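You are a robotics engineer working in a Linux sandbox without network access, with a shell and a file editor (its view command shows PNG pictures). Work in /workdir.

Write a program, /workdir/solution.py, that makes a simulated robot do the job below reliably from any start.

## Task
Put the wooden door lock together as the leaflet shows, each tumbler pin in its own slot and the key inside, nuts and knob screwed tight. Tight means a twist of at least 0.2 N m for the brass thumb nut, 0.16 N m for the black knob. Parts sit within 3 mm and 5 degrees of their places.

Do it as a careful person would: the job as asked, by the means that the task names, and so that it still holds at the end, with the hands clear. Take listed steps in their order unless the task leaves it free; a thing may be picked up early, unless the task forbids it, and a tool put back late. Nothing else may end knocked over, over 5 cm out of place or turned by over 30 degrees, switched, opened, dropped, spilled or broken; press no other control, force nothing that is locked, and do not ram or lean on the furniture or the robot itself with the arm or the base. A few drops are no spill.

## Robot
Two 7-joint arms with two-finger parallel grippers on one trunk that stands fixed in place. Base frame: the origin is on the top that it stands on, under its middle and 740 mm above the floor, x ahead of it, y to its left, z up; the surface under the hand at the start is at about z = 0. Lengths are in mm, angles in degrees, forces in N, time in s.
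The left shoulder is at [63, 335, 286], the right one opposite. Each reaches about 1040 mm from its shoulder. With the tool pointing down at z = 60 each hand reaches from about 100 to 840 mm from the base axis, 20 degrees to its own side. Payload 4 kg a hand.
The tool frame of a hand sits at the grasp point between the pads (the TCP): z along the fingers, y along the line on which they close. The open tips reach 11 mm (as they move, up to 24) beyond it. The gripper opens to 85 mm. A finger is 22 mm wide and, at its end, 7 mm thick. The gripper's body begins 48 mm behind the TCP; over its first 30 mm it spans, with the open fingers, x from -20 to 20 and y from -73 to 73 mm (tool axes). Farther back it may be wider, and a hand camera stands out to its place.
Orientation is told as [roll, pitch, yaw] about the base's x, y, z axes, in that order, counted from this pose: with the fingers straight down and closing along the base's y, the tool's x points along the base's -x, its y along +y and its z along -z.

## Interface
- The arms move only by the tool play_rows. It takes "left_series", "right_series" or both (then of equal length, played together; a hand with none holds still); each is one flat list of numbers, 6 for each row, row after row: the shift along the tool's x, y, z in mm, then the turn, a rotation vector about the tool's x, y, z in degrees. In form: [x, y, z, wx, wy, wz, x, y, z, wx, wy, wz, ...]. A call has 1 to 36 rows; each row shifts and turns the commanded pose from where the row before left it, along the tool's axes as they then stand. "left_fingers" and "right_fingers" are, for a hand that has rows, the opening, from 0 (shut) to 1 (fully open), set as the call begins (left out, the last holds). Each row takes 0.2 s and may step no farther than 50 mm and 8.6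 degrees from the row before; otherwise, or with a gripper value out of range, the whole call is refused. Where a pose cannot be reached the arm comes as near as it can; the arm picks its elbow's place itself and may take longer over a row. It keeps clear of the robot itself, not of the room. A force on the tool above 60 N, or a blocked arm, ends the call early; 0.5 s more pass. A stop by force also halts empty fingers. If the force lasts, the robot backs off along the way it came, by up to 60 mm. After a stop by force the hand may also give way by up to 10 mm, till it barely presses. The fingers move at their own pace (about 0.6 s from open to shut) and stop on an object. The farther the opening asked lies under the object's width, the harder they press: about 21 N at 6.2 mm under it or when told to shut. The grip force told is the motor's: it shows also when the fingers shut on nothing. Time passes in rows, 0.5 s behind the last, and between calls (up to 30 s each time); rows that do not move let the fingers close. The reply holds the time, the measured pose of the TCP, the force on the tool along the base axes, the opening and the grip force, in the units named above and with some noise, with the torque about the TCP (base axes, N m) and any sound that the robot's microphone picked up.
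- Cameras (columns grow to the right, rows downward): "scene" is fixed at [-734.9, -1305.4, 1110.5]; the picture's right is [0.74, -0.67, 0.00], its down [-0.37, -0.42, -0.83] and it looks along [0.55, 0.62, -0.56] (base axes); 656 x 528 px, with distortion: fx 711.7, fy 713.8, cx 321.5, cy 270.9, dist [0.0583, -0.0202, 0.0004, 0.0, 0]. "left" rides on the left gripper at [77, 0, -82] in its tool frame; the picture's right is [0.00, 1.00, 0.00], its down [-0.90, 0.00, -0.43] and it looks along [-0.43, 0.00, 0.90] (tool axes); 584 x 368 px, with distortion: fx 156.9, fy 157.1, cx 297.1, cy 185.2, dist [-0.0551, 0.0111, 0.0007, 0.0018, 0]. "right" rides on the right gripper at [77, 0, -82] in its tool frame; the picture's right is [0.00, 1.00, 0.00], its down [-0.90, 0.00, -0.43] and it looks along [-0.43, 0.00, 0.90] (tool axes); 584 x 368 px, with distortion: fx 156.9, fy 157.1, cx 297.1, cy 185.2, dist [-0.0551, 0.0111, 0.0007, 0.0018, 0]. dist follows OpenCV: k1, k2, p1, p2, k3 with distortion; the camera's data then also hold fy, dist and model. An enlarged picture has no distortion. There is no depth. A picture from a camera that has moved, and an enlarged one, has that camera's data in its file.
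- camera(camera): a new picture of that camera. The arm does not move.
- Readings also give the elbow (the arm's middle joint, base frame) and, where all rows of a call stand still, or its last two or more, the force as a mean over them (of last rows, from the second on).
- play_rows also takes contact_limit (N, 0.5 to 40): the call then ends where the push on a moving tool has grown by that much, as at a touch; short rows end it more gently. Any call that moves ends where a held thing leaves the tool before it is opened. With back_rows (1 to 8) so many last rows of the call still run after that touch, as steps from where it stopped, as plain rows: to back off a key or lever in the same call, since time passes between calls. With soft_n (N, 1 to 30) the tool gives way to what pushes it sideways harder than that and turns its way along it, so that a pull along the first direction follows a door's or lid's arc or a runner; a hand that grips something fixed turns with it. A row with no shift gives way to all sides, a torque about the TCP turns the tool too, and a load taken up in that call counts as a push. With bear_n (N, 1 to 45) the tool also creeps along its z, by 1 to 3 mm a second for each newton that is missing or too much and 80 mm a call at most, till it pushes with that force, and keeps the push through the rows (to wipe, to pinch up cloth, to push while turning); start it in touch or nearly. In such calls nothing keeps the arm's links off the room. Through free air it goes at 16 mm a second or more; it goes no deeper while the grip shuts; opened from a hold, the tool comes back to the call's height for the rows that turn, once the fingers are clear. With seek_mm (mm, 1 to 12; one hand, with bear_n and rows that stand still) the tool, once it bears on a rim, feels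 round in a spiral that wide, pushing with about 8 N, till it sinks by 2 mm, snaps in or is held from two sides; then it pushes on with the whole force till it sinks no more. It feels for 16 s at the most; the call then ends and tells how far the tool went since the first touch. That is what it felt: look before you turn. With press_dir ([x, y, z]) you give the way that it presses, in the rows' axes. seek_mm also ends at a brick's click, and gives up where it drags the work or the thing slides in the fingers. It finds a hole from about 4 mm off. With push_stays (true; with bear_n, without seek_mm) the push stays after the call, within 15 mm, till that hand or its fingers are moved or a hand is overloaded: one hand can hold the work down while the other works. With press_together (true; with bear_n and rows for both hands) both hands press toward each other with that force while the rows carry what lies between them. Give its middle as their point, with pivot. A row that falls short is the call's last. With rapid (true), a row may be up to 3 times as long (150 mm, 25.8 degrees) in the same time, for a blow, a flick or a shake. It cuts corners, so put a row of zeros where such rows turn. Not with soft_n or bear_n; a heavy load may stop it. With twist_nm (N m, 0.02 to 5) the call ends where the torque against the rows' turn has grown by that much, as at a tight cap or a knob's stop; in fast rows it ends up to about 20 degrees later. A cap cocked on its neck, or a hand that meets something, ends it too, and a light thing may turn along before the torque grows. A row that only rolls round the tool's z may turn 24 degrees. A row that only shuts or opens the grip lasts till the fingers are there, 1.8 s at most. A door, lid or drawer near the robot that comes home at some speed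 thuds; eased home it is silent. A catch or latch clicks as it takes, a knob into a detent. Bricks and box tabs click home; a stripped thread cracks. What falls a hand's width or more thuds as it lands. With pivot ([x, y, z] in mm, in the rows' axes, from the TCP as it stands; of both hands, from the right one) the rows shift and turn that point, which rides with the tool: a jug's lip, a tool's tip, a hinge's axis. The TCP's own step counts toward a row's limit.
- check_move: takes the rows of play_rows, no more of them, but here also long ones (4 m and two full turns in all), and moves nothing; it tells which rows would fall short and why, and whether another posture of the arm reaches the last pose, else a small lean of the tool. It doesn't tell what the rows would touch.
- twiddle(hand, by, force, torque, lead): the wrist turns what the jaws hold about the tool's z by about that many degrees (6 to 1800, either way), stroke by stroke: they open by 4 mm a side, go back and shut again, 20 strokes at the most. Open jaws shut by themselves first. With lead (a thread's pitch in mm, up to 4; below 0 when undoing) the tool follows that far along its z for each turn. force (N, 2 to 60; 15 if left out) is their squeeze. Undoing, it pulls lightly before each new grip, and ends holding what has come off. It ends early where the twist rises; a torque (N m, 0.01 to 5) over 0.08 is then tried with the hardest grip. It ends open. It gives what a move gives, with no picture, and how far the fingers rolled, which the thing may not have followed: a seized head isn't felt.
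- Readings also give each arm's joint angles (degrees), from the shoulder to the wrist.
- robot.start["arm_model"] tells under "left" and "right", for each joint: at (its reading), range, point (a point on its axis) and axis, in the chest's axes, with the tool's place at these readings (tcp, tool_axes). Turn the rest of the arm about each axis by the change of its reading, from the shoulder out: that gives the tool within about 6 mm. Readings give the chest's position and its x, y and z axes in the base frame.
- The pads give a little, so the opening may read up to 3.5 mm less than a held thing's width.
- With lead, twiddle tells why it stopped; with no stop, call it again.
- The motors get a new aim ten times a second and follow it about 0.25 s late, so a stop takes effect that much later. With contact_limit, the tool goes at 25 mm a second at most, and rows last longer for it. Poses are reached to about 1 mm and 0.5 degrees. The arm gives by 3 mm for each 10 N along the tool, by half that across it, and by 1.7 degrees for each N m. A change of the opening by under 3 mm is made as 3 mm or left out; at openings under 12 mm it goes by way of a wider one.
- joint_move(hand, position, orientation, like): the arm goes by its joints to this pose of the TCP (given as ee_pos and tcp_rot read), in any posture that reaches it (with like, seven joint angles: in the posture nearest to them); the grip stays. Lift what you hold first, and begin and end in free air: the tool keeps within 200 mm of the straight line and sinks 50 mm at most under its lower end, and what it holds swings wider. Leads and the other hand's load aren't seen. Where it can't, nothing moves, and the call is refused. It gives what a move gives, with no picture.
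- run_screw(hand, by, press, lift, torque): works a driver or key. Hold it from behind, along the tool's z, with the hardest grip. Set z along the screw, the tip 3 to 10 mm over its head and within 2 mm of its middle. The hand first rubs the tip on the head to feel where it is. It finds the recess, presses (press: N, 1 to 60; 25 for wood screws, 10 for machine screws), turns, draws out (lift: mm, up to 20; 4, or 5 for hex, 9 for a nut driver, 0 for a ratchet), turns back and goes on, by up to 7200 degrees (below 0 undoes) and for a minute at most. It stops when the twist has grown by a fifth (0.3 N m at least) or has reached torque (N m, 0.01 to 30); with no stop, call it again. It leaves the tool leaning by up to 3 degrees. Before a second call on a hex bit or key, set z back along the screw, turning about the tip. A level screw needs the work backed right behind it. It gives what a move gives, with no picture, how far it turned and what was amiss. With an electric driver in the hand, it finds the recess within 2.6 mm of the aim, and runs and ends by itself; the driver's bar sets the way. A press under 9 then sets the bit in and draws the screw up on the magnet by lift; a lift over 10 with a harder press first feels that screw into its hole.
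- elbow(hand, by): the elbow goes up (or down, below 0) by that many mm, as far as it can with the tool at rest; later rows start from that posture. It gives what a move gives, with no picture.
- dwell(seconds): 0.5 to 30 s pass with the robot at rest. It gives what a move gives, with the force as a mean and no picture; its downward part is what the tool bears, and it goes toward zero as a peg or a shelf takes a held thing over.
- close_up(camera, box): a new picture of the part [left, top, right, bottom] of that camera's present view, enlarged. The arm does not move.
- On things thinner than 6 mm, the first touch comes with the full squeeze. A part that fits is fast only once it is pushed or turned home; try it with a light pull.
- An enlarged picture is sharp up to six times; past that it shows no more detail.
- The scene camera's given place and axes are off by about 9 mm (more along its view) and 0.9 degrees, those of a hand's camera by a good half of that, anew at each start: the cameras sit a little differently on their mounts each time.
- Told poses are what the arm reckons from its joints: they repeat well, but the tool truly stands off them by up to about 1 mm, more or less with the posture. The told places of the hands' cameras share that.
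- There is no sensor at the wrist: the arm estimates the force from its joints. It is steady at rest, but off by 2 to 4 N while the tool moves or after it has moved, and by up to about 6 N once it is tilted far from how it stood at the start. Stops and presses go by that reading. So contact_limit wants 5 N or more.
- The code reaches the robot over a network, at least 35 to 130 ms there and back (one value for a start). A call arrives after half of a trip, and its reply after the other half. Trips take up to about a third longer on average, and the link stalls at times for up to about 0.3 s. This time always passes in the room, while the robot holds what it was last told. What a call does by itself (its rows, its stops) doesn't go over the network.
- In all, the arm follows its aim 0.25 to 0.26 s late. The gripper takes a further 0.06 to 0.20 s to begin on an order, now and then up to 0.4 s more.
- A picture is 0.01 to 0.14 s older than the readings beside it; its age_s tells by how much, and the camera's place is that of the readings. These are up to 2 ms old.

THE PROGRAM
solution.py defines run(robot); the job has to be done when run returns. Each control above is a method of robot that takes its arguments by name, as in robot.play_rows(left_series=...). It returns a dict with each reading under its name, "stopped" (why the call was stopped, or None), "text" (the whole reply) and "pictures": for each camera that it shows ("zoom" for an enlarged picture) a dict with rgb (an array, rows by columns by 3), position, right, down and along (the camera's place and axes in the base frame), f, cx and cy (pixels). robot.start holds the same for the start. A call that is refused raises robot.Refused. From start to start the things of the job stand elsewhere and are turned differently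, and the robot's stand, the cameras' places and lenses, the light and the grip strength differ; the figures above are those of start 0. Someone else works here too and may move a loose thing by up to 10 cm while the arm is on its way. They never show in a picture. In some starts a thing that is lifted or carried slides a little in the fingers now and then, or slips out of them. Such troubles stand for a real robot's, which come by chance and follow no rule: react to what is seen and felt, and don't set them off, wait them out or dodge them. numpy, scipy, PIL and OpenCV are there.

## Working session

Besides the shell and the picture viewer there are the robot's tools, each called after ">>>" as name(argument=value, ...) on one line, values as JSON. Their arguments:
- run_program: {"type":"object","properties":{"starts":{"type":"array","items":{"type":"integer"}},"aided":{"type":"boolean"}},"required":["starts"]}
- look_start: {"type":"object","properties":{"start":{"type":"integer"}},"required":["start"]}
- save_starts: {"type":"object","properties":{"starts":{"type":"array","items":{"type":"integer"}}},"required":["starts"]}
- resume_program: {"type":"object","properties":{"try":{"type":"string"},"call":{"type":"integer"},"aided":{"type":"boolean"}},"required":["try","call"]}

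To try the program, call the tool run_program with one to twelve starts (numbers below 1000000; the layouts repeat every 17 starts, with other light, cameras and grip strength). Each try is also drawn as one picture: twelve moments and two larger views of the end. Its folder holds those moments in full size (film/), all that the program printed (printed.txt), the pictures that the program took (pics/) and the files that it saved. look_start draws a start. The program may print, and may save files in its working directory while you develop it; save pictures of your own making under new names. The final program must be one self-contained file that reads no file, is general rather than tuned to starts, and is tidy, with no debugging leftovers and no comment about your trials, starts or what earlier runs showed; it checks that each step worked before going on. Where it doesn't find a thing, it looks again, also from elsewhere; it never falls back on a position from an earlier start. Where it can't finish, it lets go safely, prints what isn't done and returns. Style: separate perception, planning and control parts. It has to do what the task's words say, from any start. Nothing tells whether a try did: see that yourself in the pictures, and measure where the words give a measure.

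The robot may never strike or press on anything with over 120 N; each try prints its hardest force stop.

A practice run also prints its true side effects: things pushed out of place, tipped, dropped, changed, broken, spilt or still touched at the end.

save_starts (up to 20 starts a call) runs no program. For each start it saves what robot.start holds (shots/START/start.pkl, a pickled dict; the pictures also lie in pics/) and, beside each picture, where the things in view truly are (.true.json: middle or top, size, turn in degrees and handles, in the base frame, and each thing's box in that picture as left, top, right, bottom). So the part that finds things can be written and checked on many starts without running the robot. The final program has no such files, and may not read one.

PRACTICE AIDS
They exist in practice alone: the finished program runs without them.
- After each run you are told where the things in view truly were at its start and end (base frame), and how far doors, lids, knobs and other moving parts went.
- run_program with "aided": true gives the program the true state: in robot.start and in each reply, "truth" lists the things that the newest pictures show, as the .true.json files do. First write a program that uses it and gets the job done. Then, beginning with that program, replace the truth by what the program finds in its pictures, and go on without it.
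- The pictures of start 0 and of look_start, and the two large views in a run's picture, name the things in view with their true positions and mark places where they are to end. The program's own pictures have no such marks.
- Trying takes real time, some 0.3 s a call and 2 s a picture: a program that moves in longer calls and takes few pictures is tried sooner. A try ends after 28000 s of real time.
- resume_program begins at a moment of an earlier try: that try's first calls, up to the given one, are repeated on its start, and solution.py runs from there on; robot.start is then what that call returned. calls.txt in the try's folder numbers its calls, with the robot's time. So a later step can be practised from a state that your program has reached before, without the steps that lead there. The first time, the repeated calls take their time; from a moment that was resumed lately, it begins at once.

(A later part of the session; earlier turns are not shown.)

```bash
cd /workdir; sed -n 345,700p src/e_job.py
```

```text
        return inv(picture.tool) @ seen.pose

    def check_lock(self, arm, point, covers=()):
        """Where the lock stands as this arm reckons in its present posture, above all around a point."""
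        shop = self.shop
        covers = [(part.kind.shape, part.pose) for part in shop.parts if part.seat] + list(covers)
        view = View(arm.camera, arm.tool, arm.opening)
        edges = carry(shop.lock, LOCK.edges_from(carry(inv(shop.lock), place_of(view.eye)))[0])
        edges = edges[view.shows(edges, covers)]
        picture = arm.picture(np.r_[[point], edges[np.argsort(norm(edges - point, axis=1))[:250]]])
        frame = shift(*point) @ spin(Z, heading(shop.lock))
        seen = fit(LOCK, shop.lock, [picture], FIXED, (2.5, 1.5, 0.8, 0.5), covers, frame)
        note("lockfit", show(inv(shop.lock) @ seen.pose), seen.support)  #DBG
        keep("lockfit", [picture], guess=shop.lock, pose=seen.pose, covers=[(s.boxes, s.drums, p) for s, p in covers])  #DBG
        return seen.pose if seen.support > LIKELY else shop.lock

    def check_seated(self, arm, part, seat, lock):
        """Look at a part in a seat. Gives how far it is off, or None if it isn't seen there."""
        goal = lock @ seat.pose
        picture = arm.picture(surroundings(part.kind.shape, goal))
        seen = sight_seated(seat, goal, picture, self.shop.bodies(part))
        note("CHECK", part.kind.name, show(inv(goal) @ seen.pose), seen.support)  #DBG
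        keep("check", [picture], kind=part.kind.name, guess=goal, pose=seen.pose)  #DBG
        return seat_error(part.kind, seen.pose, goal) if seen.support > LIKELY else None

    def review(self):
        """Look over the parts that are in and in sight. Those that are found elsewhere count as loose again."""
        shop, middle = self.shop, carry(self.shop.lock, (0, 0, 45))
        self.take_stand(middle, 240)
        arm = self.arm
        view, lock, doubtful = View(arm.camera, arm.tool, arm.opening), self.check_lock(arm, middle), []
        for part in [part for part in shop.parts if part.seat]:
            if view.shows(carry(part.pose, part.kind.shape.core + 2 * Z), shop.bodies(part)).mean() > 0.15:
                error = self.check_seated(arm, part, part.seat, lock)
                doubtful += [part] * (error is None or not in_seat(error))
        for part in doubtful:
            seat, part.seat = part.seat, None
            self.hunt(part, place_of(part.pose), reach=60, distance=230)
            if part.pose is None or in_place(seat, part.pose, shop.lock):
                shop.put_in(part, seat)


class Handling:
    """One transfer of a part, from the hand's coming to its leaving."""

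    def __init__(self, shop, scout, transfer):
        self.shop, self.scout, self.transfer = shop, scout, transfer
        self.arm, self.part, self.seat = shop.arms[transfer.side], transfer.part, transfer.seat
        self.held = None
        self.opening = transfer.pick.opening

    def carry_out(self):
        if not self.take():
            return
        if self.transfer.put is None:
            self.leave_squared()
        elif not self.arm.holds(self.transfer.width):
            raise Setback(f"the fingers didn't close on the {self.part.kind.name}")
        elif self.seat is None:
            self.carry_over()
            self.set_down(self.transfer.put)
        elif on_stud(self.seat, self.part.pose, self.shop.lock):
            self.finish(self.shop.lock, again=True)
        else:
            self.carry_over()
            self.finish(self.insert())

    def take(self):
        """Close the fingers on the part. Tells whether it still lay as planned."""
        arm, part, pick = self.arm, self.part, self.transfer.pick
        on_part = inv(part.pose) @ pick.pose @ pick.hold
        planned = part.pose @ on_part
        self.shop.send(arm, pick.posture, above(planned, pick.rise))
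        arm.set_fingers(pick.opening)
        self.scout.check_resting(arm, part)
        tool = part.pose @ self.unturned(on_part, planned)
        if not alike(tool, planned, 6, 6):
            return False
        arm.move(above(tool, min(LAST_STRETCH, pick.rise)))
        if arm.feel(tool):
            raise Setback(f"the fingers met something on their way to the {part.kind.name}")
        seen = self.scout.glance(arm, part, part.pose)
        if seen.support < LIKELY or not alike(UPRIGHT, seat_error(part.kind, seen.pose, part.pose), 4, 5):
            raise Setback(f"the {part.kind.name} has been moved")
        arm.set_fingers(0)
        note("gripped", arm.opening, arm.reading("gripper_force"))  #DBG
        return True

    def leave_squared(self):
        """Let go of a part that the fingers have only turned into line, and see how it lies."""
        self.part.pose = self.transfer.pick.pose
        self.let_go(self.transfer.pick)
        self.scout.check_resting(self.arm, self.part)

    def unturned(self, on_part, planned):
        """The tool's pose on the part, for the turn of the part that is nearest to the plan."""
        turns = range(0, 360, 2) if self.part.kind.turns == ROUND else self.part.kind.turns
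        return max((spin(Z, turn) @ on_part for turn in turns), key=lambda pose: np.trace(
            (inv(planned) @ self.part.pose @ pose)[:3, :3]))

    def load(self):
        """Points of the held part in the tool's frame, or None."""
        return None if self.held is None else carry(self.held, self.part.kind.shape.skin)

    def rise(self, height):
        arm = self.arm
        arm.move(self.shop.room(arm, self.part).way_up(arm.aim, height, arm.opening, self.load()), 20)

    def carry_over(self):
        arm, pick = self.arm, self.transfer.pick
        self.held, self.part.pose = inv(pick.hold), None
        self.rise(pick.rise)
        self.held = self.scout.check_held(arm, self.part, self.held)
        inject(self)  #DBG
        self.bring(self.transfer.put)

    def bring(self, access):
        """Carry the part over the place where it is to go."""
        hover = lifted(access.pose @ inv(self.held), access.rise)
        self.shop.travel(self.arm, access.posture, hover, self.load())

    def let_go(self, access):
        arm, self.held, self.opening = self.arm, None, access.opening
        arm.move(lifted(arm.aim, max(0.0, arm.tool[2, 3] - arm.aim[2, 3])))
        arm.set_fingers(access.opening)
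        hold = arm.aim
        arm.move(above(hold, 14), 5)
        if lean(hold @ spin(X, 90)) < 85:
            arm.move(above(hold, LAST_STRETCH), 5)
        arm.move(above(hold, access.rise), 20)

    def set_down(self, access):
        arm = self.arm
        self.held = self.scout.check_held(arm, self.part, self.held)
        tool = access.pose @ inv(self.held)
        if arm.feel(lifted(tool, 5)) and arm.tool[2, 3] > tool[2, 3] + 7:
            raise Setback(f"something is in the way of the {self.part.kind.name}")
        arm.feel(lifted(tool, -2), 1.5)
        self.let_go(access)
        self.shop.note_place(self.part, fallen(self.part.kind, access.pose))
        self.scout.check_resting(arm, self.part)

    def insert(self):
        """Lower the held part into its seat, or onto its stud. Gives the lock's pose as this arm reckons."""
        arm, part, seat, scout = self.arm, self.part, self.seat, self.scout
        local = inv(self.shop.lock) @ self.transfer.put.pose
        depth = seat.rim - local[2, 3]

        def error():
            return inv(lock @ local) @ arm.tool @ self.held

        def is_in():
            return error()[2, 3] < (depth - 2.5 if seat.thread else 1.5) and lean(error()) < 3

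        for nudge in ((0, 0), (0, 0), (0.6, 0.6), (-0.6, -0.6), (0.6, -0.6), (-0.6, 0.6)):
            for height in (depth + 4, depth + 3):
                self.held = scout.check_held(arm, part, self.held)
                point = place_of(arm.tool) * (1, 1, 0) + seat.rim * Z
                lock = scout.check_lock(arm, point, [(part.kind.shape, arm.tool @ self.held)])
                tool = lock @ shift(*nudge) @ local @ inv(self.held)
                note("off", show(error()))  #DBG
                arm.move(lifted(tool, height), 15)
            touched = arm.feel(lifted(tool, 4), 2.5) or arm.feel(lifted(tool, -2), 1.5)
            note("down", touched, show(error()), arm.reading("wrist_force"))  #DBG
            if seat.thread and touched and not is_in():
                arm.seek()
            self.held = scout.check_held(arm, part, self.held, self.shop.bodies())
            note("seated", show(error()))  #DBG
            if is_in():
                return lock
            arm.move(lifted(arm.aim, depth + 12 - error()[2, 3]), 10)
        raise Setback(f"the {part.kind.name} doesn't go in")

    def screw(self, lock):
        """Turn the held part down its stud, stroke by stroke, till it has stood fast three times running.

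        A last stroke goes on to half as much twist again, or till the fingers slip."""
        arm, thread, put = self.arm, self.seat.thread, self.transfer.put
        self.held, self.opening = None, put.opening
        point = place_of(lock @ self.seat.pose)
        midway = shift(*point) @ spin(Z, heading(put.pose)) @ put.hold
        (back, forth), height = put.sweep, self.part.pose[2, 3] - point[2]
        angle, stops = 0.0, 0
        while stops < 3 and height > -3 * thread.pitch:
            sink = np.clip(height, 0, thread.pitch * (forth - angle) / 360)
            turned, stopped = arm.turn(point, forth - angle, sink, twist_nm=thread.twist)
            angle, height = angle + turned, height - thread.pitch * max(turned, 20) / 360
            stops = 1 + stops * (turned < 50) if stopped and "torque" in stopped else 0
            note("stroke", round(turned), 0, height, stops)  #DBG
            arm.set_fingers(put.opening)
            arm.home_in(lifted(about(point, -angle) @ midway, max(height, 0)))
            arm.turn(point, -back - angle)
            angle = -back
            arm.set_fingers(0)
            if not arm.holds(self.transfer.width):
                raise Setback(f"the {self.part.kind.name} is off its stud")
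        arm.turn(point, back + min(forth, 24), twist_nm=1.5 * thread.twist)
        note("stroke", round(back + heading(midway @ inv(arm.tool))), 0, height, 9)  #DBG

    def finish(self, lock, again=False):
        """Screw the part tight if it has a thread, let go of it and see that it sits.

        A screwed part that seems to stand a little high is left to be turned again, but only once."""
        part, seat = self.part, self.seat
        if seat.thread:
            part.pose = part.pose if self.held is None else self.arm.tool @ self.held
            lock = shift(*(place_of(part.pose) - place_of(lock @ seat.pose))[:2]) @ lock
            self.screw(lock)
        self.let_go(self.transfer.put)
        part.pose = lock @ seat.pose
        error = self.scout.check_seated(self.arm, part, seat, lock)
        if error is None or not (seat.thread or in_seat(error)):
            raise Setback(f"the {part.kind.name} doesn't sit")
        if seat.thread and error[2, 3] > (2.6 if again else 1.2):
            part.pose = lifted(part.pose, error[2, 3])
        else:
            self.shop.put_in(part, seat)

    def back_out(self):
        """After a setback: put down what is still held, get the hand clear, and look for the part."""
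        arm, part = self.arm, self.part
        if self.held is not None:
            arm.set_fingers(0)
            if arm.holds(self.transfer.width):
                self.put_back()
        place = place_of(arm.tool if part.pose is None else part.pose)
        arm.set_fingers(max(self.opening, arm.opening))
        if arm.aim[2, 3] < 110:
            arm.move(above(arm.aim, 15), 5)
        self.rise(max(5.0, 125 - arm.aim[2, 3]))
        self.scout.recover(part, place)

    def put_back(self):
        """Set the part down where it came from or, failing that, right where the hand is."""
        arm = self.arm
        with contextlib.suppress(Setback):
            self.rise(np.clip(CLEAR_OF_STUDS - carry(arm.aim, self.load())[:, 2].min(), 1, 60))
            self.bring(self.transfer.pick)
        if arm.holds(self.transfer.width):
            arm.feel(lifted(arm.aim, -carry(arm.aim, self.load())[:, 2].min() - 2))
        self.held = None


class Job:
    """The leaflet's steps, one after another."""

    TRIES, DEAD_END = 20, 5
    REVIEWED_STEPS = (3, 4)

    def __init__(self, robot):
        self.shop = Workshop(robot)
        self.scout = Scout(self.shop)
        self.review_due = False

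    def empty_seats(self):
        return [seat for seat in SEATS if not any(part.seat is seat for part in self.shop.parts)]

    def choose(self, parts, ways):
        """The best transfer of any of the parts, by the first of the planner's ways that yields one. Or None."""
        shop, planners = self.shop, []
        joints = {side: arm.joints for side, arm in shop.arms.items()}
        for part in parts:
            rooms = {side: shop.room(arm, part) for side, arm in shop.arms.items()}
            seat = next(seat for seat in self.empty_seats() if seat.kind is part.kind)
            planners.append(Planner(rooms, joints, part, seat, shop.lock, shop.free_places))
        return next(filter(None, (cheapest(map(way, planners)) for way in ways)), None)

    def plan(self, seat):
        """The next transfer towards filling a seat, or None if the work has to be looked at anew."""
        shop, parts = self.shop, self.scout.find(seat)
        for part in parts:
            if in_place(seat, part.pose, shop.lock):
                return shop.put_in(part, seat)
        if in_the_way := shop.in_the_way(seat):
            parts, ways = in_the_way[:1], [Planner.relay, Planner.righting]
            parts[0].seat = None
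        elif self.review_due:
            self.review_due = False
            return self.scout.review()
        elif threaded := [part for part in parts if on_stud(seat, part.pose, shop.lock)]:
            parts, ways = threaded, [Planner.resumed]
        else:
            ways = [Planner.direct, Planner.relay, Planner.skewed, Planner.righting]
        transfer = self.choose(parts, ways) or self.choose(shop.neighbours(parts[0]), [Planner.righting])
        if transfer is None:
            shop.misses.clear()
            self.scout.recover(parts[0], place_of(parts[0].pose))
            raise Setback(f"no hand gets at the {parts[0].kind.name}")
        return transfer

    def advance(self, seat):
        transfer = self.plan(seat)
        if transfer:
            note("PLAN", transfer.part.kind.name, transfer.side, "relay" * (transfer.seat is None), "tilt", lean(transfer.pick.pose @ transfer.pick.hold), transfer.put and (round(lean(transfer.put.pose @ transfer.put.hold)), round(lean(transfer.put.pose)), transfer.put.opening, transfer.put.sweep), transfer.cost, transfer.pick.opening)  #DBG
            handling = Handling(self.shop, self.scout, transfer)
            try:
                handling.carry_out()
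            except Setback as setback:
                note("SETBACK", setback, show(handling.arm.tool), handling.arm.opening)  #DBG
                print(f"Trying again: {setback}.")
                save_state(self.shop, handling)  #DBG
                self.shop.misses.append(transfer.pick.pose @ transfer.pick.hold)
                self.review_due |= transfer.part.pose is None and not seat.thread and seat is not SEATS[0]
                handling.back_out()

    def prepare(self):
        self.scout.get_bearings()
        for arm in self.shop.arms.values():
            self.scout.calibrate(arm)
        self.scout.survey(first=True)

    def assemble(self):
        tries = Counter()
        while seats := self.empty_seats():
            seat = seats[0]
            tries[id(seat)] += 1
            if tries[id(seat)] > self.TRIES:
                raise Setback(f"the {seat.kind.name} won't go in its place")
            save_state(self.shop)  #DBG
            try:
                self.advance(seat)
                step_done = all(other.step > seat.step for other in self.empty_seats())
                self.review_due |= step_done and seat.step in self.REVIEWED_STEPS
            except Setback as setback:
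                tries[id(seat)] += self.DEAD_END
                note("SETBACK outer", setback)  #DBG
                print(f"Trying again: {setback}.")

    def withdraw(self):
        """Get both hands clear of the work."""
        for arm in self.shop.parks:
            with contextlib.suppress(Setback):
                self.shop.park(arm)


def run(robot):
    job = Job(robot)
    try:
        job.prepare()
        job.assemble()
        print("The lock is together.")
    except Setback as setback:
        note("FAILED", setback)  #DBG
        print(f"Given up: {setback}. Not in place: {', '.join(seat.kind.name for seat in job.empty_seats())}.")
    job.withdraw()
```

```bash
cd /workdir; cat src/c_planning.py
```

```text
# ======================================================================================
# Planning
# ======================================================================================

TOOL_DOWN = spin(Y, 180)
CAMERA_PLACE = np.array([77.0, 0.0, -82.0])
SIGHT_LINE = np.array([-0.17, 0.0, 0.985])
TILTS = (0, 12, -12, 25, -25, 35, 45, 55, 63)
HOVER = 65.0
LAST_STRETCH = 36.0
CLEAR_OF_STUDS = 92.0
TALLEST_PART = 35.0
FAR_STRETCH = 685.0
TIP_OFFSETS = grid(np.arange(-14.0, 15, 2), [0], np.arange(-6.0, 15))

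# A way for a hand to get at a part: the part's pose, the tool's pose on it, how far the fingers open,
# the height and posture from which the tool comes down, and how far it can turn the part to each side.
Access = namedtuple("Access", "cost pose hold opening rise posture sweep")
# A move of a part by one hand, to its seat or, if that is None, to another place on the bench.
# With no `put`, the part is only turned where it lies.
Transfer = namedtuple("Transfer", "cost side part width pick put seat")


@dataclass(eq=False)
class Grasp:
    """A hand, its tool's pose in a part's frame, and the part's width between the fingers."""
    side: str
    hold: np.ndarray
    width: float
    cost: float


class Kinematics:
    """One arm's joints: where they put the tool and the links, and which angles reach a pose."""

    UPPER_ARM, FOREARM, HAND = 420.8, 314.3, 309.5
    LIMITS = np.array([170, 122, 170, 143, 170, 113, 166])
    LINK_RADIUS = 46.0

    def __init__(self, start, side):
        model, chest = start["arm_model"][side], shift(*start["chest position"])
        chest[:3, :3] = np.transpose(start["chest axes"])
        self.sign = 1 if side == "left" else -1
        self.rest = np.array(model["at"], float)
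        self.pivots = carry(chest, model["point"])
        self.axes = np.array(model["axis"]) @ chest[:3, :3].T
        self.axes /= norm(self.axes, axis=1, keepdims=True)
        self.tool = chest @ shift(*model["tcp"])
        self.tool[:3, :3] = Rotation.from_matrix(chest[:3, :3] @ np.transpose(model["tool_axes"])).as_matrix()
        self.shoulder = carry(chest, (60.0, 330.0 * self.sign, 0.0))

    def chain(self, joints):
        """The tool's pose, and each joint's pivot and axis."""
        pose, pivots, axes = np.eye(4), [], []
        for pivot, axis, angle in zip(self.pivots, self.axes, joints - self.rest):
            pivots.append(carry(pose, pivot))
            axes.append(pose[:3, :3] @ axis)
            step = spin(axis, angle)
            step[:3, 3] = pivot - step[:3, :3] @ pivot
            pose = pose @ step
        return pose @ self.tool, np.array(pivots), np.array(axes)

    def forward(self, joints):
        return self.chain(joints)[0]

    def body(self, joints):
        """Points along the middle of the arm from the shoulder on; the last three are in the hand."""
        tool, pivots, _ = self.chain(joints)
        knots = [self.shoulder, pivots[3], carry(tool, -self.HAND * Z), carry(tool, -175 * Z)]
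        links = [np.linspace(a, b, n + 1)[1:] for a, b, n in zip(knots, knots[1:], (9, 7, 3))]
        return np.concatenate(links + [carry(tool, [(0, 0, -100), (70, 0, -120), (0, 0, -30)])])

    def follow(self, joints, tool):
        """The joints after the least change that brings the tool to a nearby pose."""
        for _ in range(2):
            now, pivots, axes = self.chain(joints)
            error = np.r_[place_of(tool) - place_of(now), to_twist(tool @ inv(now))[3:]]
            slopes = np.r_[np.radians(np.cross(axes, place_of(now) - pivots)).T, axes.T]
            joints = joints + slopes.T @ np.linalg.solve(slopes @ slopes.T + 1e-4 * np.eye(6), error)
        return joints

    def stretch(self, tool):
        return norm(carry(tool, -self.HAND * Z) - self.shoulder)

    def reaches(self, tool):
        return 258 < self.stretch(tool) < 724

    def overreach(self, tool):
        """The level shift towards the shoulder that would ease a stretched arm."""
        way = (self.shoulder - carry(tool, -self.HAND * Z)) * (1, 1, 0)
        return way / norm(way) * max(0.0, self.stretch(tool) - FAR_STRETCH)

    def inverse(self, tool, swivel=0.0):
        """Joint angles with the elbow up, or swung aside by `swivel`. None if they are out of range."""
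        if not self.reaches(tool):
            return None
        line, length = carry(tool, -self.HAND * Z) - self.shoulder, self.stretch(tool)
        way = line / length
        up = spin(way, swivel)[:3, :3] @ (Z - way * way[2]) / np.hypot(*way[:2])
        along = (self.UPPER_ARM ** 2 - self.FOREARM ** 2 + length ** 2) / (2 * length)
        elbow = along * way + np.sqrt(self.UPPER_ARM ** 2 - along ** 2) * up
        ahead = 1 if elbow[:2] @ line[:2] >= 0 else -1
        q1 = np.degrees(np.arctan2(ahead * elbow[1], ahead * elbow[0]))
        q2 = ahead * np.degrees(np.arccos(elbow[2] / self.UPPER_ARM))
        frame = (spin(Z, q1) @ spin(Y, q2))[:3, :3]
        forearm = frame.T @ (line - elbow) / self.FOREARM
        q3, q4 = np.degrees([np.arctan2(forearm[1], forearm[0]), np.arccos(forearm[2])])
        wrist = (frame @ (spin(Z, q3) @ spin(Y, q4))[:3, :3]).T @ tool[:3, :3] * (-1, -1, 1)
        q5, q6, q7 = np.degrees([np.arctan2(wrist[1, 2], wrist[0, 2]), np.arccos(np.clip(wrist[2, 2], -1, 1)),
                                 np.arctan2(wrist[2, 1], -wrist[2, 0])])
        if abs(q5) > 120:
            q5, q6, q7 = wrap(q5 + 180), -q6, wrap(q7 + 180)
        joints = np.array([-self.sign * q1, q2, self.sign * q3, q4, self.sign * q5, q6, self.sign * q7])
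        return joints if (np.abs(joints) < self.LIMITS).all() else None

    def raised(self, joints, height):
        """The arm tipped up at the shoulder, so that its wrist rises by about that much."""
        angle = min(np.degrees(height / self.stretch(self.forward(joints))), 45.0)
        return np.clip(joints + angle * np.array([0, -1, 0, 0, 0, 1, 0]), -self.LIMITS, self.LIMITS)


@functools.lru_cache(maxsize=None)
def hand_skin(opening):
    return np.r_[hand_shape(opening).skin, CAMERA_CASE.skin]


def clearance(points, obstacles, cap=40.0, floor=0.0):
    """The least distance from the points to the floor and the (shape, pose) obstacles, up to `cap`."""
    least = min(cap, points[:, 2].min() - floor)
    low, high = points.min(0) - cap, points.max(0) + cap
    for shape, pose in obstacles:
        corners = carry(pose, shape.corners)
        if (corners.min(0) < high).all() and (corners.max(0) > low).all():
            local = carry(inv(pose), points)
            near = ((local > shape.low - max(least, 0)) & (local < shape.high + max(least, 0))).all(1)
            if near.any():
                least = min(least, shape.distance(local[near]).min())
    return least


def is_near(kind, pose, shape, at):
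    """Whether a shape stands so close to a part that it may be in the fingers' way."""
    return clearance(carry(pose, kind.shape.skin), [(shape, at)], floor=-np.inf) < 40


class Room:
    """What an arm has to keep clear of: things that stand about, the trunk and the other arm.

    `misses` are the tool's poses for grips that went wrong; none is tried a third time."""

    def __init__(self, kinematics, things, other_arm, misses):
        self.kinematics, self.things, self.other_arm, self.misses = kinematics, things, other_arm, misses

    def hand_clearance(self, tool, opening, load=None, floor=0.0):
        """How free the hand is, and the points of its load, given in the tool's frame."""
        points = hand_skin(round(opening))
        return clearance(carry(tool, points if load is None else np.r_[points, load]), self.things + TRUNK, floor=floor)

    def arm_clearance(self, joints):
        body, radius = self.kinematics.body(joints), self.kinematics.LINK_RADIUS
        apart = norm(body[:, None] - self.other_arm, axis=2).min() - 2 * radius - 50
        return min(apart, min(clearance(body[:-3], self.things, 90), clearance(body[4:-3], TRUNK, 90)) - radius)

    def gap_for_fingers(self, tool, opening, things):
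        """Like hand_clearance, but for narrow places, where thin things count too."""
        hand, back = hand_shape(round(opening)), inv(tool)
        near = [carry(back @ pose, shape.skin) for shape, pose in things
                if shape.radius < 300 and shape.distance(carry(inv(pose), [place_of(tool)]))[0] < 110]
        gap = clearance(carry(tool, hand_skin(round(opening))), things + TRUNK, 12)
        return min([gap] + [hand.distance(points[norm(points, axis=1) < 120]).min(initial=gap) for points in near])

    def way_up(self, tool, rise, opening, load=None):
        """The pose to which the hand rises by up to so much. A stretched arm is drawn in as far as there is room."""
        def gaps(step):
            return np.array([self.hand_clearance(shift(*k * step) @ tool, opening, load) for k in spaced(0, 1, 0.125)])

        while rise > 15 and clearance(carry(lifted(tool, rise), hand_skin(round(opening))), TRUNK) < 5:
            rise -= 5
        inward, needed = self.kinematics.overreach(lifted(tool, rise)), np.minimum(gaps(rise * Z), 12) - 0.3
        share = next(share for share in (1, 0.6, 0.3, 0) if (gaps(rise * Z + share * inward) > needed).all())
        return shift(*rise * Z + share * inward) @ tool

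    def within_limits(self, joints, tool):
        return (self.kinematics.reaches(tool) and (np.abs(joints) < self.kinematics.LIMITS).all()
                and self.arm_clearance(joints) > 12)

    def access(self, kind, grasp, pose, rise, extras, turning=False):
        """How the hand comes down to hold a part at this pose, or None if it can't."""
        tool, hover = pose @ grasp.hold, above(pose @ grasp.hold, rise)
        posture = self.posture(hover) if self.kinematics.reaches(tool) else None
        if posture is None or sum(alike(tool, miss, 6, 8) for miss in self.misses) > 1:
            return None
        low = self.kinematics.follow(self.kinematics.follow(posture, lifted(tool, rise / 2)), tool)
        if not self.within_limits(low, tool) or self.hand_clearance(hover, min(grasp.width + extras[0], 85)) < 8:
            return None
        things = self.things + [(kind.shape, pose)]
        for extra in extras:
            opening = min(grasp.width + extra, 85)
            gap = min(self.gap_for_fingers(above(tool, up), opening, things) for up in (0, 12, 30))
            from_trunk = clearance(carry(tool, hand_skin(round(opening))), TRUNK[:1], 12)
            if gap > min(1.9, extra / 2 - 0.4) and from_trunk > 1.9:
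                break
        else:
            return None
        stretch = self.kinematics.stretch(tool)
        strain = max(0, stretch - FAR_STRETCH, 290 - stretch) / 8 + max(0, abs(low[6]) - 120) / 15
        cost = (extras[0] - extra) / 4 + strain
        sweep = None
        if turning:
            sweep = [self.sweep(low, tool, place_of(pose), opening, way) for way in (1, -1)]
            if min(sweep) < 24:
                return None
            cost += 4000 / sum(sweep)
        return Access(cost + grasp.cost, pose, grasp.hold, opening, rise, posture, sweep)

    def sweep(self, joints, tool, point, opening, way):
        """How far the tool can turn about the upright through a point, anticlockwise for way = 1."""
        for angle in range(12, 121, 12):
            turned = about(point, way * angle) @ tool
            joints = self.kinematics.follow(joints, turned)
            if not self.within_limits(joints, turned) or self.hand_clearance(turned, opening) < 1.9:
                return angle - 12
        return angle

    def posture(self, tool):
        """Joint angles that put the tool there with the arm's links clear, or None."""
        if self.kinematics.reaches(tool):
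            for swivel in (0, 12, -12, 25, -25, 40, -40):
                joints = self.kinematics.inverse(tool, swivel)
                if joints is not None and self.arm_clearance(joints) > 15:
                    return joints
        return None

    def parking(self, keep_from):
        """A high posture close to the shoulder, as far from the given points as the room allows."""
        def worth(joints):
            gap = norm(keep_from[:, :2] - self.kinematics.forward(joints)[:2, 3], axis=1).min()
            return min(self.arm_clearance(joints), 25) * 100 + min(gap, 320) - 0.3 * abs(joints[0])

        return max((np.array([-outward, -5, 0, 95, 0, 90, 0.0]) for outward in (-15, 0, 20, 40, 60, 80)), key=worth)

    def viewpoints(self, target, distance, joints_now, dislike, aside):
        """Postures from which the camera has the target in clear view, as (cost, posture).

        `dislike` tells what a posture and the camera's place in it cost besides."""
        outward = np.cross(target - self.kinematics.shoulder, Z)
        found, patch = [], target + grid([-30, 0, 30], [-30, 0, 30], [10])
        for slant in (0, 20, -15, 35, 50):
            for yaw in range(0, 360, 30):
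                tool = spin(outward / norm(outward), slant) @ spin(Z, yaw) @ TOOL_DOWN
                tool[:3, 3] = target - tool[:3, :3] @ (distance * SIGHT_LINE + CAMERA_PLACE + aside * Y)
                joints = self.posture(tool)
                if joints is not None and self.hand_clearance(tool, 85) > 30:
                    eye = carry(tool, CAMERA_PLACE)
                    hidden = np.any([shape.hides(carry(inv(pose), eye), carry(inv(pose), patch))
                                     for shape, pose in self.things + TRUNK if shape.radius > 200], 0).mean()
                    effort = abs(slant) / 4 + np.abs(joints - joints_now).max() / 20
                    found.append((effort + 30 * hidden + dislike(joints, eye), joints))
            if slant != 0 and any(cost < 12 for cost, _ in found):
                break
        return found


class Router:
    """Finds ways between two postures that keep an arm, its hand and the hand's load clear of a room."""

    MARGIN = 15.0
    SCATTER = np.array([30, 25, 20, 25, 20, 25, 60])

    def __init__(self, room, start, goal, opening, load=None):
        self.room, self.start, self.goal, self.opening, self.load = room, start, goal, opening, load
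        self.ceiling = max(room.kinematics.forward(end)[2, 3] for end in (start, goal)) + (600 if load is None else 330)
        self.ends = [(end, min(self.gap(end), self.MARGIN) - 1) for end in (start, goal)]

    def gap(self, joints):
        room, tool = self.room, self.room.kinematics.forward(joints)
        return min(room.arm_clearance(joints), room.hand_clearance(tool, self.opening, self.load, TALLEST_PART),
                   self.ceiling - tool[2, 3])

    def is_clear(self, joints):
        """Near an end of the way that is in a narrow place, less than the usual margin will do."""
        narrow = min(gap + 0.25 * np.abs(joints - end).max() for end, gap in self.ends)
        return self.gap(joints) > min(self.MARGIN, narrow)

    def advance(self, a, b):
        """The farthest posture to which the arm gets on the straight way from a to b."""
        path = np.linspace(a, b, int(np.abs((b - a) * (1, 1, 1, 1, 0.6, 0.6, 0.3)).max() / 2) + 2)[1:]
        return [a, *itertools.takewhile(self.is_clear, path)][-1]

    def joins(self, a, b):
        return self.is_clear((a + b) / 2) and np.allclose(self.advance(a, b), b)

    def ways(self):
        """Lists of postures that lead to the goal: plain ways first, then searched ones."""
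        lift, start, goal = self.room.kinematics.raised, self.start, self.goal
        plain = [[goal]] + [[lift((start + goal) / 2, height), goal] for height in (50, 110)]
        for height in (60, 130, 220):
            up, down = lift(start, height), lift(goal, height)
            plain += [[up, goal], [down, goal], [up, down, goal]]
        plain = (way for way in plain if all(map(self.joins, [start] + way, way)))
        searched = (self.shortened(way)[1:] for _ in range(4) if (way := self.search()))
        for way in itertools.chain(plain, searched):
            yield [stop for a, b in zip([start] + way, way) for stop in self.divided(a, b)]

    def divided(self, a, b):
        """The stops from a to b, such that the tool neither strays nor sinks too far for one move by the joints."""
        places = np.array([place_of(self.room.kinematics.forward(joints)) for joints in np.linspace(a, b, 9)])
        chord = np.linspace(places[0], places[-1], 9)
        if norm(places - chord, axis=1).max() < 150 and places[:, 2].min() > chord[:, 2].min() - 35:
            return [b]
        return self.divided(a, (a + b) / 2) + self.divided((a + b) / 2, b)

    def search(self):
        """Grow a tree of clear ways from each end till the two meet. None if they don't."""
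        def grow(tree, target):
            branch = min(tree, key=lambda branch: norm((branch[-1] - target) / self.SCATTER))
            reached = self.advance(branch[-1], target)
            if reached is not branch[-1]:
                tree.append(branch + [reached])
                return tree[-1]
            return None

        trees, limits = ([[self.start]], [[self.goal]]), self.room.kinematics.LIMITS - 2
        for turn in range(300):
            mine, other = trees[turn % 2], trees[1 - turn % 2]
            near = mine[RANDOM.integers(len(mine))][-1]
            target = near + RANDOM.normal(size=7) * self.SCATTER * RANDOM.uniform(0.1, 1)
            branch = grow(mine, np.clip(target, -limits, limits))
            meeting = branch and grow(other, branch[-1])
            if meeting and np.allclose(meeting[-1], branch[-1]):
                return (branch + meeting[-2::-1])[::1 - 2 * (turn % 2)]
        return None

    def shortened(self, way):
        """The way without the postures that can be skipped."""
        if len(way) < 3:
            return way
        onward = next((i for i in range(len(way) - 1, 1, -1) if self.joins(way[0], way[i])), 1)
        return way[:1] + self.shortened(way[onward:])


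def about(point, angle):
    """A turn about the upright through a point."""
    return shift(*point) @ spin(Z, angle) @ shift(*-np.asarray(point))


def above(tool, height):
    """An open hand's pose on its way to or from a hold. The last stretch runs along the faces that it takes."""
    way, near = Z - tool[2, 1] * tool[:3, 1], min(height, LAST_STRETCH)
    return shift(*near * way / norm(way) + (height - near) * Z) @ tool


def hold_pose(grip, yaw, tilt):
    """The tool's pose in a part's frame, leaning about the closing line with the camera's side up."""
    tip = finger_reach(grip.width)
    pads = spin(Z, yaw) @ TOOL_DOWN @ spin(Y, tilt) @ shift(0, 0, 5 - tip)
    return shift(grip.x, grip.y, grip.floor - carry(pads, [(11, 0, tip), (-11, 0, tip)])[:, 2].min()) @ pads


def rolling_holds(kind, pose, landing, things):
    """Ways to pinch a part as it lies among the things and to set it down as in `landing`.

    Each is (cost, the tool's pose in the part's frame, the width, how far the part falls when let go)."""
    things = [(shape, inv(at) @ pose) for shape, at in things if is_near(kind, pose, shape, at)]
    ups, holds = np.array([pose[2, :3], landing[2, :3]]), []
    for (axis, width, face), sign, angle in itertools.product(kind.pinches, (1, -1), range(0, 360, 10)):
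        ahead = carry(spin(axis, angle), np.roll(axis, 1))
        tips = shift(*face.mean(0))
        tips[:3, :3] = np.c_[np.cross(sign * axis, ahead), sign * axis, ahead]
        slants = np.degrees(np.arccos(np.clip(-ups @ ahead, -1, 1)))
        if slants[0] > 66 or slants[1] > 92:
            continue
        seen = carry(inv(tips), face) - TIP_OFFSETS[:, None]
        covered = ((np.abs(seen[..., 0]) < 10) & (seen[..., 2] < -1)).mean(1)
        narrow, wide = (hand_skin(round(min(width + extra, 85))) - finger_reach(width) * Z for extra in (4, 10))
        hand, fingers = np.r_[narrow, wide], narrow[narrow[:, 2] > -20]
        lowest = [carry(at, TIP_OFFSETS)[:, 2] + (hand @ at[2, :3]).min() for at in (pose @ tips, landing @ tips)]
        fall = np.maximum(2.3 - lowest[1], 0)
        costs = 20 * (1 - covered) + 2 * fall + norm(TIP_OFFSETS - 4 * Z, axis=1) / 20
        fitting = np.flatnonzero((lowest[0] > 2.3) & (covered > 0.14) & (fall < 7))
        for shape, back in things:
            points = carry(back @ tips, (TIP_OFFSETS[fitting, None] + fingers).reshape(-1, 3))
            fitting = fitting[(shape.distance(points).reshape(-1, len(fingers)) > 1.8).all(1)]
        if len(fitting):
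            best = fitting[costs[fitting].argmin()]
            hold = tips @ shift(*TIP_OFFSETS[best]) @ shift(0, 0, -finger_reach(width))
            lever = norm(face.mean(0) - kind.shape.middle)
            holds.append((costs[best] + slants.max() / 8 + lever / 15, hold, width, fall[best]))
    return holds


class Planner:
    """Chooses the hand and the grasp that bring a part to its seat, or first to a better place.

    `places` gives the poses on the bench at which the part could be set down in one of its landings."""

    OPEN_TO_TAKE, OPEN_TO_LEAVE = (20, 14, 9, 6, 4), (10, 6, 4)

    def __init__(self, rooms, joints, part, seat, lock, places):
        self.rooms, self.joints, self.part, self.kind, self.seat = rooms, joints, part, part.kind, seat
        self.goal = lock @ seat.pose
        self.places = functools.cache(lambda index: places(part, self.kind.landings[index]))
        self.grasps = [Grasp(side, hold_pose(grip, yaw, tilt), grip.width, abs(tilt) / 8)
                       for tilt in TILTS for side in rooms for grip in self.kind.grips for yaw in grip.yaws]
        self.taking, self.seating = functools.cache(self.taking), functools.cache(self.seating)

    def best_access(self, grasp, pose, rise, extras, turning=False):
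        """The best way for a grasp, among the turns that leave the part looking the same."""
        room, turned = self.rooms[grasp.side], []
        for turn in self.kind.turns if lean(pose) < 25 else (0,):
            joints = room.kinematics.inverse(pose @ spin(Z, turn) @ grasp.hold)
            if joints is not None:
                turned.append((abs(joints[6]) / 60, turn))
        options, out_of_sight = [], carry(inv(grasp.hold), self.kind.shape.middle)[0] < -20
        for effort, turn in sorted(turned):
            access = room.access(self.kind, grasp, pose @ spin(Z, turn), rise, extras, turning)
            if access:
                options.append(access._replace(cost=access.cost + effort + 2 * out_of_sight))
                if len(options) == (2 if turning else 4):
                    break
        return cheapest(options)

    def taking(self, grasp):
        upright = self.part.pose[2, 2] > 0.8
        return self.best_access(grasp, self.part.pose, self.rise(), self.OPEN_TO_TAKE) if upright else None

    def seating(self, grasp):
        rise = CLEAR_OF_STUDS - self.goal[2, 3]
        return self.best_access(grasp, self.goal, rise, self.OPEN_TO_LEAVE, self.seat.thread is not None)

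    def rise(self):
        """How far the part is lifted to come free."""
        bottom = carry(self.part.pose, self.kind.shape.skin)[:, 2].min()
        return HOVER if bottom < 5 else max(40.0, CLEAR_OF_STUDS - bottom)

    def transfer(self, grasp, pick, put, seat=None, onward=0.0):
        travel = np.abs(self.joints[grasp.side] - pick.posture).max() + np.abs(pick.posture - put.posture).max()
        cost = pick.cost + put.cost + travel / 60 + onward
        return Transfer(cost, grasp.side, self.part, grasp.width, pick, put, seat)

    def direct(self):
        """The best transfer straight to the seat, or None."""
        options = []
        for grasp in self.grasps:
            if all(2 * grasp.cost < option.cost for option in options) and self.taking(grasp) and self.seating(grasp):
                options.append(self.transfer(grasp, self.taking(grasp), self.seating(grasp), self.seat))
        return cheapest(options)

    def resumed(self):
        """The best way to get at a part that is on its thread already, or None."""
        x, y, height = np.maximum(place_of(self.part.pose) - place_of(self.goal), (-np.inf, -np.inf, 0))
        for grasp in filter(self.seating, self.grasps):
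            put = self.seating(grasp)
            pick = put._replace(pose=shift(x, y, height) @ put.pose, rise=put.rise - height)
            return self.transfer(grasp, pick, put, self.seat)
        return None

    def relay(self):
        """The best transfer to a place on the bench from which the seat is in reach, or None."""
        firsts = sorted(filter(self.taking, self.grasps), key=lambda grasp: self.taking(grasp).cost)[:6]
        lasts = sorted(filter(self.seating, [grasp for grasp in self.grasps if grasp.cost < 4]),
                       key=lambda grasp: self.seating(grasp).cost)[:3]
        options = []
        for last, first in itertools.product(lasts, firsts):
            for place in self.places(0):
                put = self.best_access(first, place, HOVER, self.OPEN_TO_LEAVE[:1])
                onward = put and self.best_access(last, place, HOVER, self.OPEN_TO_TAKE[:1])
                if onward:
                    cost = onward.cost + self.seating(last).cost
                    options.append(self.transfer(first, self.taking(first), put, None, cost))
                    if len(options) == 4:
                        break
            if options:
                break
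        return cheapest(options)

    def skewed(self):
        """A transfer whose fingers come at an angle to the part and turn it into line as they shut."""
        upright = on_bench(self.kind, self.part.pose) and self.part.pose[2, 2] > 0.8
        for skew, grasp in itertools.product((12, -12, 24, -24, 36, -36) if upright else (), self.grasps):
            centre = carry(self.part.pose @ grasp.hold, finger_reach(grasp.width) * Z)
            half, whole = (about(centre, share * skew) @ self.part.pose for share in (0.5, 1))
            swept = np.concatenate([carry(pose, self.kind.shape.skin) for pose in (half, whole)]) + 5 * Z
            pick = self.best_access(grasp, whole, HOVER, (85 - grasp.width,))
            if pick and self.seating(grasp) and clearance(swept, self.rooms[grasp.side].things) > 3:
                return Transfer(pick.cost, grasp.side, self.part, grasp.width, pick, None, None)
        return None

    def righting(self):
        """A transfer that sets the part down on the bench, upright or else so that it can be rolled on from there."""
        for index in range(len(self.kind.landings)):
            for transfer in itertools.islice(self.setting_down(index), 80):
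                pose = fallen(self.kind, transfer.put.pose)
                if index == 0 or any(any(self.rolling(pose, HOVER, better)) for better in self.kind.landings[:index]):
                    return transfer
        return None

    def setting_down(self, index):
        """The transfers that set the part down in one of its landings, the handier ones first."""
        picks = itertools.islice(self.rolling(self.part.pose, self.rise(), self.kind.landings[index]), 8)
        for grasp, pick, fall in sorted(picks, key=lambda option: option[1].cost):
            places = (lifted(place, fall) for place in self.places(index))
            puts = filter(None, (self.best_access(grasp, place, HOVER, self.OPEN_TO_LEAVE[:1]) for place in places))
            transfers = [self.transfer(grasp, pick, put) for put in itertools.islice(puts, 60)]
            yield from sorted(transfers, key=lambda transfer: transfer.cost)

    def rolling(self, pose, rise, landing):
        """The grasps that take the part at a pose and suit a landing, each with its access and the part's fall."""
        things = next(iter(self.rooms.values())).things
        turns = range(0, 180, 30) if self.kind.turns == ROUND and lean(pose) < 25 else (0,)
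        holds = {option[1].round(1).tobytes(): option for turn in turns
                 for option in rolling_holds(self.kind, pose @ spin(Z, turn), landing, things)}
        holds = sorted(holds.values(), key=lambda option: option[0])
        for (cost, hold, width, fall), side in itertools.product(holds, self.rooms):
            grasp = Grasp(side, hold, width, cost)
            if pick := self.best_access(grasp, pose, rise, self.OPEN_TO_TAKE):
                yield grasp, pick, fall


def cheapest(options):
    return min(filter(None, options), key=lambda option: option.cost, default=None)
```

```bash
cd /workdir; cat src/d_control.py src/ZZ_debug.py; cat dev/ed.py; ls dev runs
```

```text
# ======================================================================================
# Control
# ======================================================================================

class Setback(Exception):
    """A step went wrong in a way that another try may mend."""


class Refusal(Setback):
    """The robot didn't take an order, and nothing has moved."""


def pose_from_reading(position, angles):
    pose = shift(*position)
    pose[:3, :3] = Rotation.from_euler("xyz", angles, degrees=True).as_matrix() @ TOOL_DOWN[:3, :3]
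    return pose


class Link:
    """The robot's controls, with its newest readings."""

    def __init__(self, robot):
        self.robot, self.readings = robot, dict(robot.start)

    def call(self, control, **arguments):
        try:
            reply = getattr(self.robot, control)(**arguments)
        except self.robot.Refused as reason:
            raise Refusal(f"{control} was refused: {reason}") from reason
        self.readings.update(reply)
        heard(control, reply)  #DBG
        return reply


class Arm:
    """Moves one arm and its fingers, and takes its pictures.

    Rows count from the pose last commanded, which `aim` keeps; `tool` is the measured pose."""

    def __init__(self, link, side):
        self.link, self.side = link, side
        self.kinematics = Kinematics(link.readings, side)
        self.camera = Camera(link.robot.start["pictures"][side], self.tool)
        self.aim = self.tool

    def reading(self, name):
        return self.link.readings[f"{self.side}_{name}"]

    @property
    def tool(self):
        return pose_from_reading(self.reading("ee_pos"), self.reading("tcp_rot"))

    @property
    def joints(self):
        return np.array(self.reading("joint angles"), float)

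    @property
    def opening(self):
        return float(np.clip(self.reading("grip_width"), 0, 85))

    def picture(self, points=None):
        """The full view, or a close-up of the points."""
        if points is None:
            data = self.link.call("camera", camera=self.side)["pictures"][self.side]
        else:
            box = self.camera.box_around(self.tool, points)
            data = self.link.call("close_up", camera=self.side, box=box)["pictures"]["zoom"]
        return Picture(data, self.camera, place_of(self.tool), self.opening)

    def swing_to(self, joints, tool=None):
        """Go by the joints to a posture. Tells whether the robot took the order."""
        tool = self.kinematics.forward(joints) if tool is None else tool
        angles = Rotation.from_matrix((tool @ TOOL_DOWN)[:3, :3]).as_euler("xyz", degrees=True)
        try:
            reply = self.link.call("joint_move", hand=self.side, position=place_of(tool).tolist(),
                                   orientation=angles.tolist(), like=joints.tolist())
        except Refusal:
            note("  REFUSED", self.joints, joints, sys.exc_info()[1])  #DBG
            return False
        self.aim = self.tool if reply["stopped"] else tool
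        if reply["stopped"]:
            raise Setback(f"the {self.side} arm was stopped: {reply['stopped']}")
        return True

    def play(self, poses, opening=None, **limits):
        """Pass through the poses, a row for each. Gives the reason of a stop, or None."""
        if opening is not None:
            limits[f"{self.side}_fingers"] = float(np.clip(opening / 85, 0, 1))
        for first in range(0, len(poses), 36):
            chunk = [self.aim] + poses[first:first + 36]
            rows = [to_twist(inv(a) @ b) for a, b in zip(chunk, chunk[1:])]
            reply = self.link.call("play_rows", **{f"{self.side}_series": np.round(rows, 4).ravel().tolist()}, **limits)
            self.aim = chunk[-1]
            if reply["stopped"] or limits.get("twist_nm"): note("  play", self.side, reply["stopped"], self.reading("wrist_force"), self.reading("ft_torque"), self.opening)  #DBG
            if reply["stopped"]:
                self.aim = self.tool
                if "on the row's line" in reply["stopped"]:
                    line = np.concatenate([between(a, b, 0.1, 0.1) for a, b in zip(chunk, chunk[1:])])
                    self.aim = line[norm(line[:, :3, 3] - place_of(self.tool), axis=1).argmin()]
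                return reply["stopped"]
        return None

    def move(self, target, step=40.0):
        """Go straight to a pose through free air, and settle there. An arm stretched far is given time."""
        for _ in range(4):
            stopped = self.play(between(self.aim, target, step) + [target])
            if not stopped:
                return
            if "blocked" not in stopped or self.kinematics.stretch(self.tool) < FAR_STRETCH:
                break
        raise Setback(f"the {self.side} arm was stopped: {stopped}")

    def home_in(self, target):
        """Like move, but by the readings, should the commanded pose have been lost track of."""
        self.move(target)
        if norm(place_of(self.tool) - place_of(target)) > 1.3:
            note("  home_in", show(inv(target) @ self.tool))  #DBG
            self.aim = self.tool
            self.move(target)

    def feel(self, target, step=5.0, force=6.0):
        """Go slowly towards a pose. Tells whether something was in the way."""
        stopped = self.play(between(self.aim, target, step) + [target], contact_limit=force)
        if stopped and "left the tool" in stopped:
            raise Setback(f"the {self.side} hand has lost what it held")
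        return bool(stopped)

    def seek(self, width=3.0, force=8.0):
        """Bear down on a rim and feel round till what is held sinks in."""
        reply = self.link.call("play_rows", **{f"{self.side}_series": [0.0] * 12}, bear_n=force, seek_mm=width,
                               press_dir=(-self.aim[2, :3]).tolist())
        note("  seek", reply["stopped"], show(shift(*place_of(self.tool) - place_of(self.aim))), self.reading("wrist_force"), [l for l in reply["text"].split("\n") if ":" not in l[:22] or "seek" in l][:3])  #DBG
        self.aim = self.tool

    def set_fingers(self, opening):
        self.play([self.aim], opening)

    def open_wide(self):
        if self.opening < 80:
            self.set_fingers(85)

    def holds(self, width):
        return -5.0 < self.opening - width < 2.0

    def turn(self, point, angle, sink=0.0, **limits):
        """Turn clockwise about the upright through a point, sinking meanwhile.

        Gives how far the tool turned, and the reason of a stop or None."""
        start = self.aim
        if lean(start) < 0.05 and norm(place_of(start)[:2] - point[:2]) < 0.05:
            shares = spaced(0, 1, 23.9 / abs(angle))[1:]
            stopped = self.play([start @ shift(0, 0, sink * k) @ spin(Z, angle * k) for k in shares], **limits)
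        else:
            shares = spaced(0, 1, 8.5 / abs(angle))[1:]
            stopped = self.play([lifted(about(point, -angle * k) @ start, -sink * k) for k in shares], **limits)
        return angle / 2 + wrap(heading(start @ inv(self.tool)) - angle / 2), stopped


def between(start, end, step, turn=8.0):
    """Poses along the straight way from start, which is left out, to end."""
    twist = to_twist(inv(start) @ end)
    count = int(max(1, np.ceil(norm(twist[:3]) / step), np.ceil(norm(twist[3:]) / turn)))
    return [start @ from_twist(twist * (i + 1) / count) for i in range(count)]


import pickle, time, os, sys
np.set_printoptions(suppress=True, precision=2, linewidth=200)
_LINK = []
def note(*a):
    t = _LINK[0].readings["time_s"] if _LINK else 0
    with open("log.txt", "a") as f:
        print(f"{t:7.1f} #{_CALLS[0]}", *[np.round(x, 2) if isinstance(x, (float, np.floating)) else x for x in a], file=f)
def pack(p):
    return dict(rgb=p.rgb, f=p.lens.focal[0], cx=p.lens.centre[0], cy=p.lens.centre[1], tool=p.tool, mount=p.camera.mount, opening=p.opening)
def unpack(d):
    cam = Camera.__new__(Camera); cam.mount = d["mount"]; cam.told_mount = d["mount"]; cam.lens = Lens(d)
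    e = d["tool"] @ d["mount"]
    return Picture(dict(d, position=e[:3, 3], right=e[:3, 0], down=e[:3, 1], along=e[:3, 2]), cam, d["tool"][:3, 3], d.get("opening", 85))
_N = [0]
def keep(name, pictures, **more):
    _N[0] += 1
    os.makedirs("k", exist_ok=True)
    pickle.dump(dict(more, pictures=[pack(p) for p in pictures], truth=_LINK[0].readings.get("truth")), open(f"k/{_N[0]:03d}_{name}.pkl", "wb"))
    note("kept", f"{_N[0]:03d}_{name}")
def show(pose):
    t = to_twist(pose)
    return "[%.2f %.2f %.2f | %.2f %.2f %.2f]" % tuple(t)

_CALLS = [0]
def heard(control, reply):
    _CALLS[0] += 1
    for line in reply.get("text", "").split("\n"):
        if any(w in line.lower() for w in ("sound", "heard", "thud", "click", "crack")):
            note("  HEARD", line)

def save_state(shop, handling=None):
    os.makedirs("st", exist_ok=True)
    start = {k: v for k, v in shop.link.robot.start.items() if k != "pictures"}
    start["pictures"] = {s: dict(shop.link.robot.start["pictures"][s], rgb=np.zeros((368, 584, 0), np.uint8)) for s in shop.arms}
    d = dict(start=start, readings={k: v for k, v in shop.link.readings.items() if k != "pictures"}, lock=shop.lock, leaflet=shop.leaflet, bench=shop.bench, parks={a.side: j for a, j in shop.parks.items()},
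             mounts={s: a.camera.mount for s, a in shop.arms.items()}, aims={s: a.aim for s, a in shop.arms.items()},
             parts=[(p.pose, next((i for i, s in enumerate(SEATS) if s is p.seat), None)) for p in shop.parts], calls=_CALLS[0])
    if handling:
        T = handling.transfer
        d["handling"] = (T.side, shop.parts.index(T.part), T.width, tuple(T.pick), tuple(T.put), next((i for i, s in enumerate(SEATS) if s is T.seat), None), handling.held, handling.opening)
    pickle.dump(d, open(f"st/{_CALLS[0]:04d}{'h' if handling else ''}.pkl", "wb"))

def load_state(robot, d):
    class Proxy:
        start = d["start"]
        def __getattr__(self, name): return getattr(robot, name)
    job = Job(Proxy()); shop = job.shop
    shop.link.readings.update(d["readings"]); _CALLS[0] = d["calls"]
    shop.lock, shop.leaflet, shop.bench = d["lock"], d["leaflet"], d["bench"]
    for s, a in shop.arms.items():
        shop.parks[a], a.camera.mount, a.aim = d["parks"][s], d["mounts"][s], d["aims"][s]
    for p, (pose, i) in zip(shop.parts, d["parts"]):
        p.pose, p.seat = pose, None if i is None else SEATS[i]
    handling = None
    if "handling" in d:
        side, k, width, pick, put, i, held, opening = d["handling"]
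        handling = Handling(shop, job.scout, Transfer(0, side, shop.parts[k], width, Access(*pick), Access(*put), None if i is None else SEATS[i]))
        handling.held, handling.opening = held, opening
    return job, handling

FAULTS = 0.0
_RNG = np.random.default_rng()
_DROPS = Counter()
def inject(h):
    """Practice only: let the part fall somewhere along its way."""
    name = h.part.kind.name
    if h.seat is None or _DROPS[name] >= (2 if name == "nut" else 1) or _RNG.random() > FAULTS:
        return
    _DROPS[name] += 1
    arm, put = h.arm, h.transfer.put
    router = Router(h.shop.room(arm, parked=False), arm.joints, put.posture, arm.opening, h.load())
    way = [arm.joints] + next(router.ways())
    at = _RNG.uniform(0.35, 1.0) * (len(way) - 1); i = min(int(at), len(way) - 2)
    for stop in way[1:i + 1] + [way[i] + (at - i) * (way[i + 1] - way[i])]:
        arm.swing_to(stop)
    tilted = lifted(arm.aim, _RNG.uniform(5, 40)) @ spin(_RNG.normal(size=3) * (1, 1, 0), 9.0 if h.part.kind.shape.radius < 60 else 3.0)
    if router.room.hand_clearance(tilted, 60, h.load()) > 8 and arm.kinematics.stretch(tilted) < 700:
        arm.move(tilted)
    arm.set_fingers(min(85, h.transfer.width + 8)); arm.set_fingers(0)
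    raise Setback("INJECTED drop")

def true_of(kind, place):
    word = {"front board": "front board", "bar": "sliding bar", "key": "key", "nut": "nut", "knob": "knob"}.get(kind.name, kind.name.replace(" pin", " tumbler"))
    T = [t for t in _LINK[0].readings.get("truth") or [] if word in t["name"]]
    T = sorted(T, key=lambda t: norm(np.array(t["centre"][:2]) - place[:2]))[:1]
    return [{k: v for k, v in t.items() if k not in ("name", "box", "size", "handles", "boxes")} for t in T]
a,b,c,d,e=[f'/workdir/src/{n}.py' for n in ('a_models','b_perception','c_planning','d_control','e_job')]
def sub(path, old, new):
    s=open(path).read()
    assert s.count(old)==1, (path, old, s.count(old))
    open(path,'w').write(s.replace(old,new))
def span(path, first, after, new):
    s=open(path).read()
    assert s.count(first)==1, (first, s.count(first))
    i=s.index(first); j=s.index(after,i) if after else len(s)
    open(path,'w').write(s[:i]+new+s[j:])
dev:
__pycache__
base.py
common.py
e1.py
ed.py
final.py
kin.py
locks.pkl
m_leaf.py
m_leaf2.py
m_lock.py
m_parts.py
meas.py
mkresume.py
mksynth.py
mont.py
names.py
prog.py
real.pkl
rel2.py
s.sh
src_ctx3
src_ctx7
src_ctx9
syn
synth.py
t.py
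t_black.py
t_black2.py
t_chain.py
t_cmp.py
t_col.py
t_crop.py
t_dbg.py
t_drop.py
t_false.py
t_find.py
t_first.py
t_gap.py
t_held.py
t_key.py
t_knob.py
t_leaf.py
t_lock.py
t_param.py
t_perch.py
t_plan.py
t_rank.py
t_relief.py
t_roll.py
t_route.py
t_route2.py
t_state.py
t_stereo.py
t_sup.py
t_syn.py
t_tint.py
t_tumble.py
t_view.py
t_way.py
tri.py
v.py
x_torque.py

runs:
002_start1
003_start1
004_start0
005_start0
006_start0
007_start1
008_start0
009_start0
010_start0
011_start0
012_start0
012_start1
012_start4
013_start19
013_start20
013_start22
013_start23
013_start25
013_start26
013_start27
013_start28
013_start31
013_start32
014_start0
014_start1
014_start9
015_start0
015_start1
015_start12
015_start3
015_start7
015_start9
016_start1
017_start34
017_start35
017_start36
017_start38
017_start44
017_start46
018_start34
019_start34
020_start34
021_start35
021_start36
021_start38
021_start40
021_start44
021_start50
022_start0
022_start20
022_start22
022_start25
022_start28
022_start32
023_start52
023_start54
023_start58
024_start58
025_start58
026_start56
026_start60
026_start63
026_start65
027_start53
027_start55
027_start57
027_start61
027_start66
027_start67
028_start61
```

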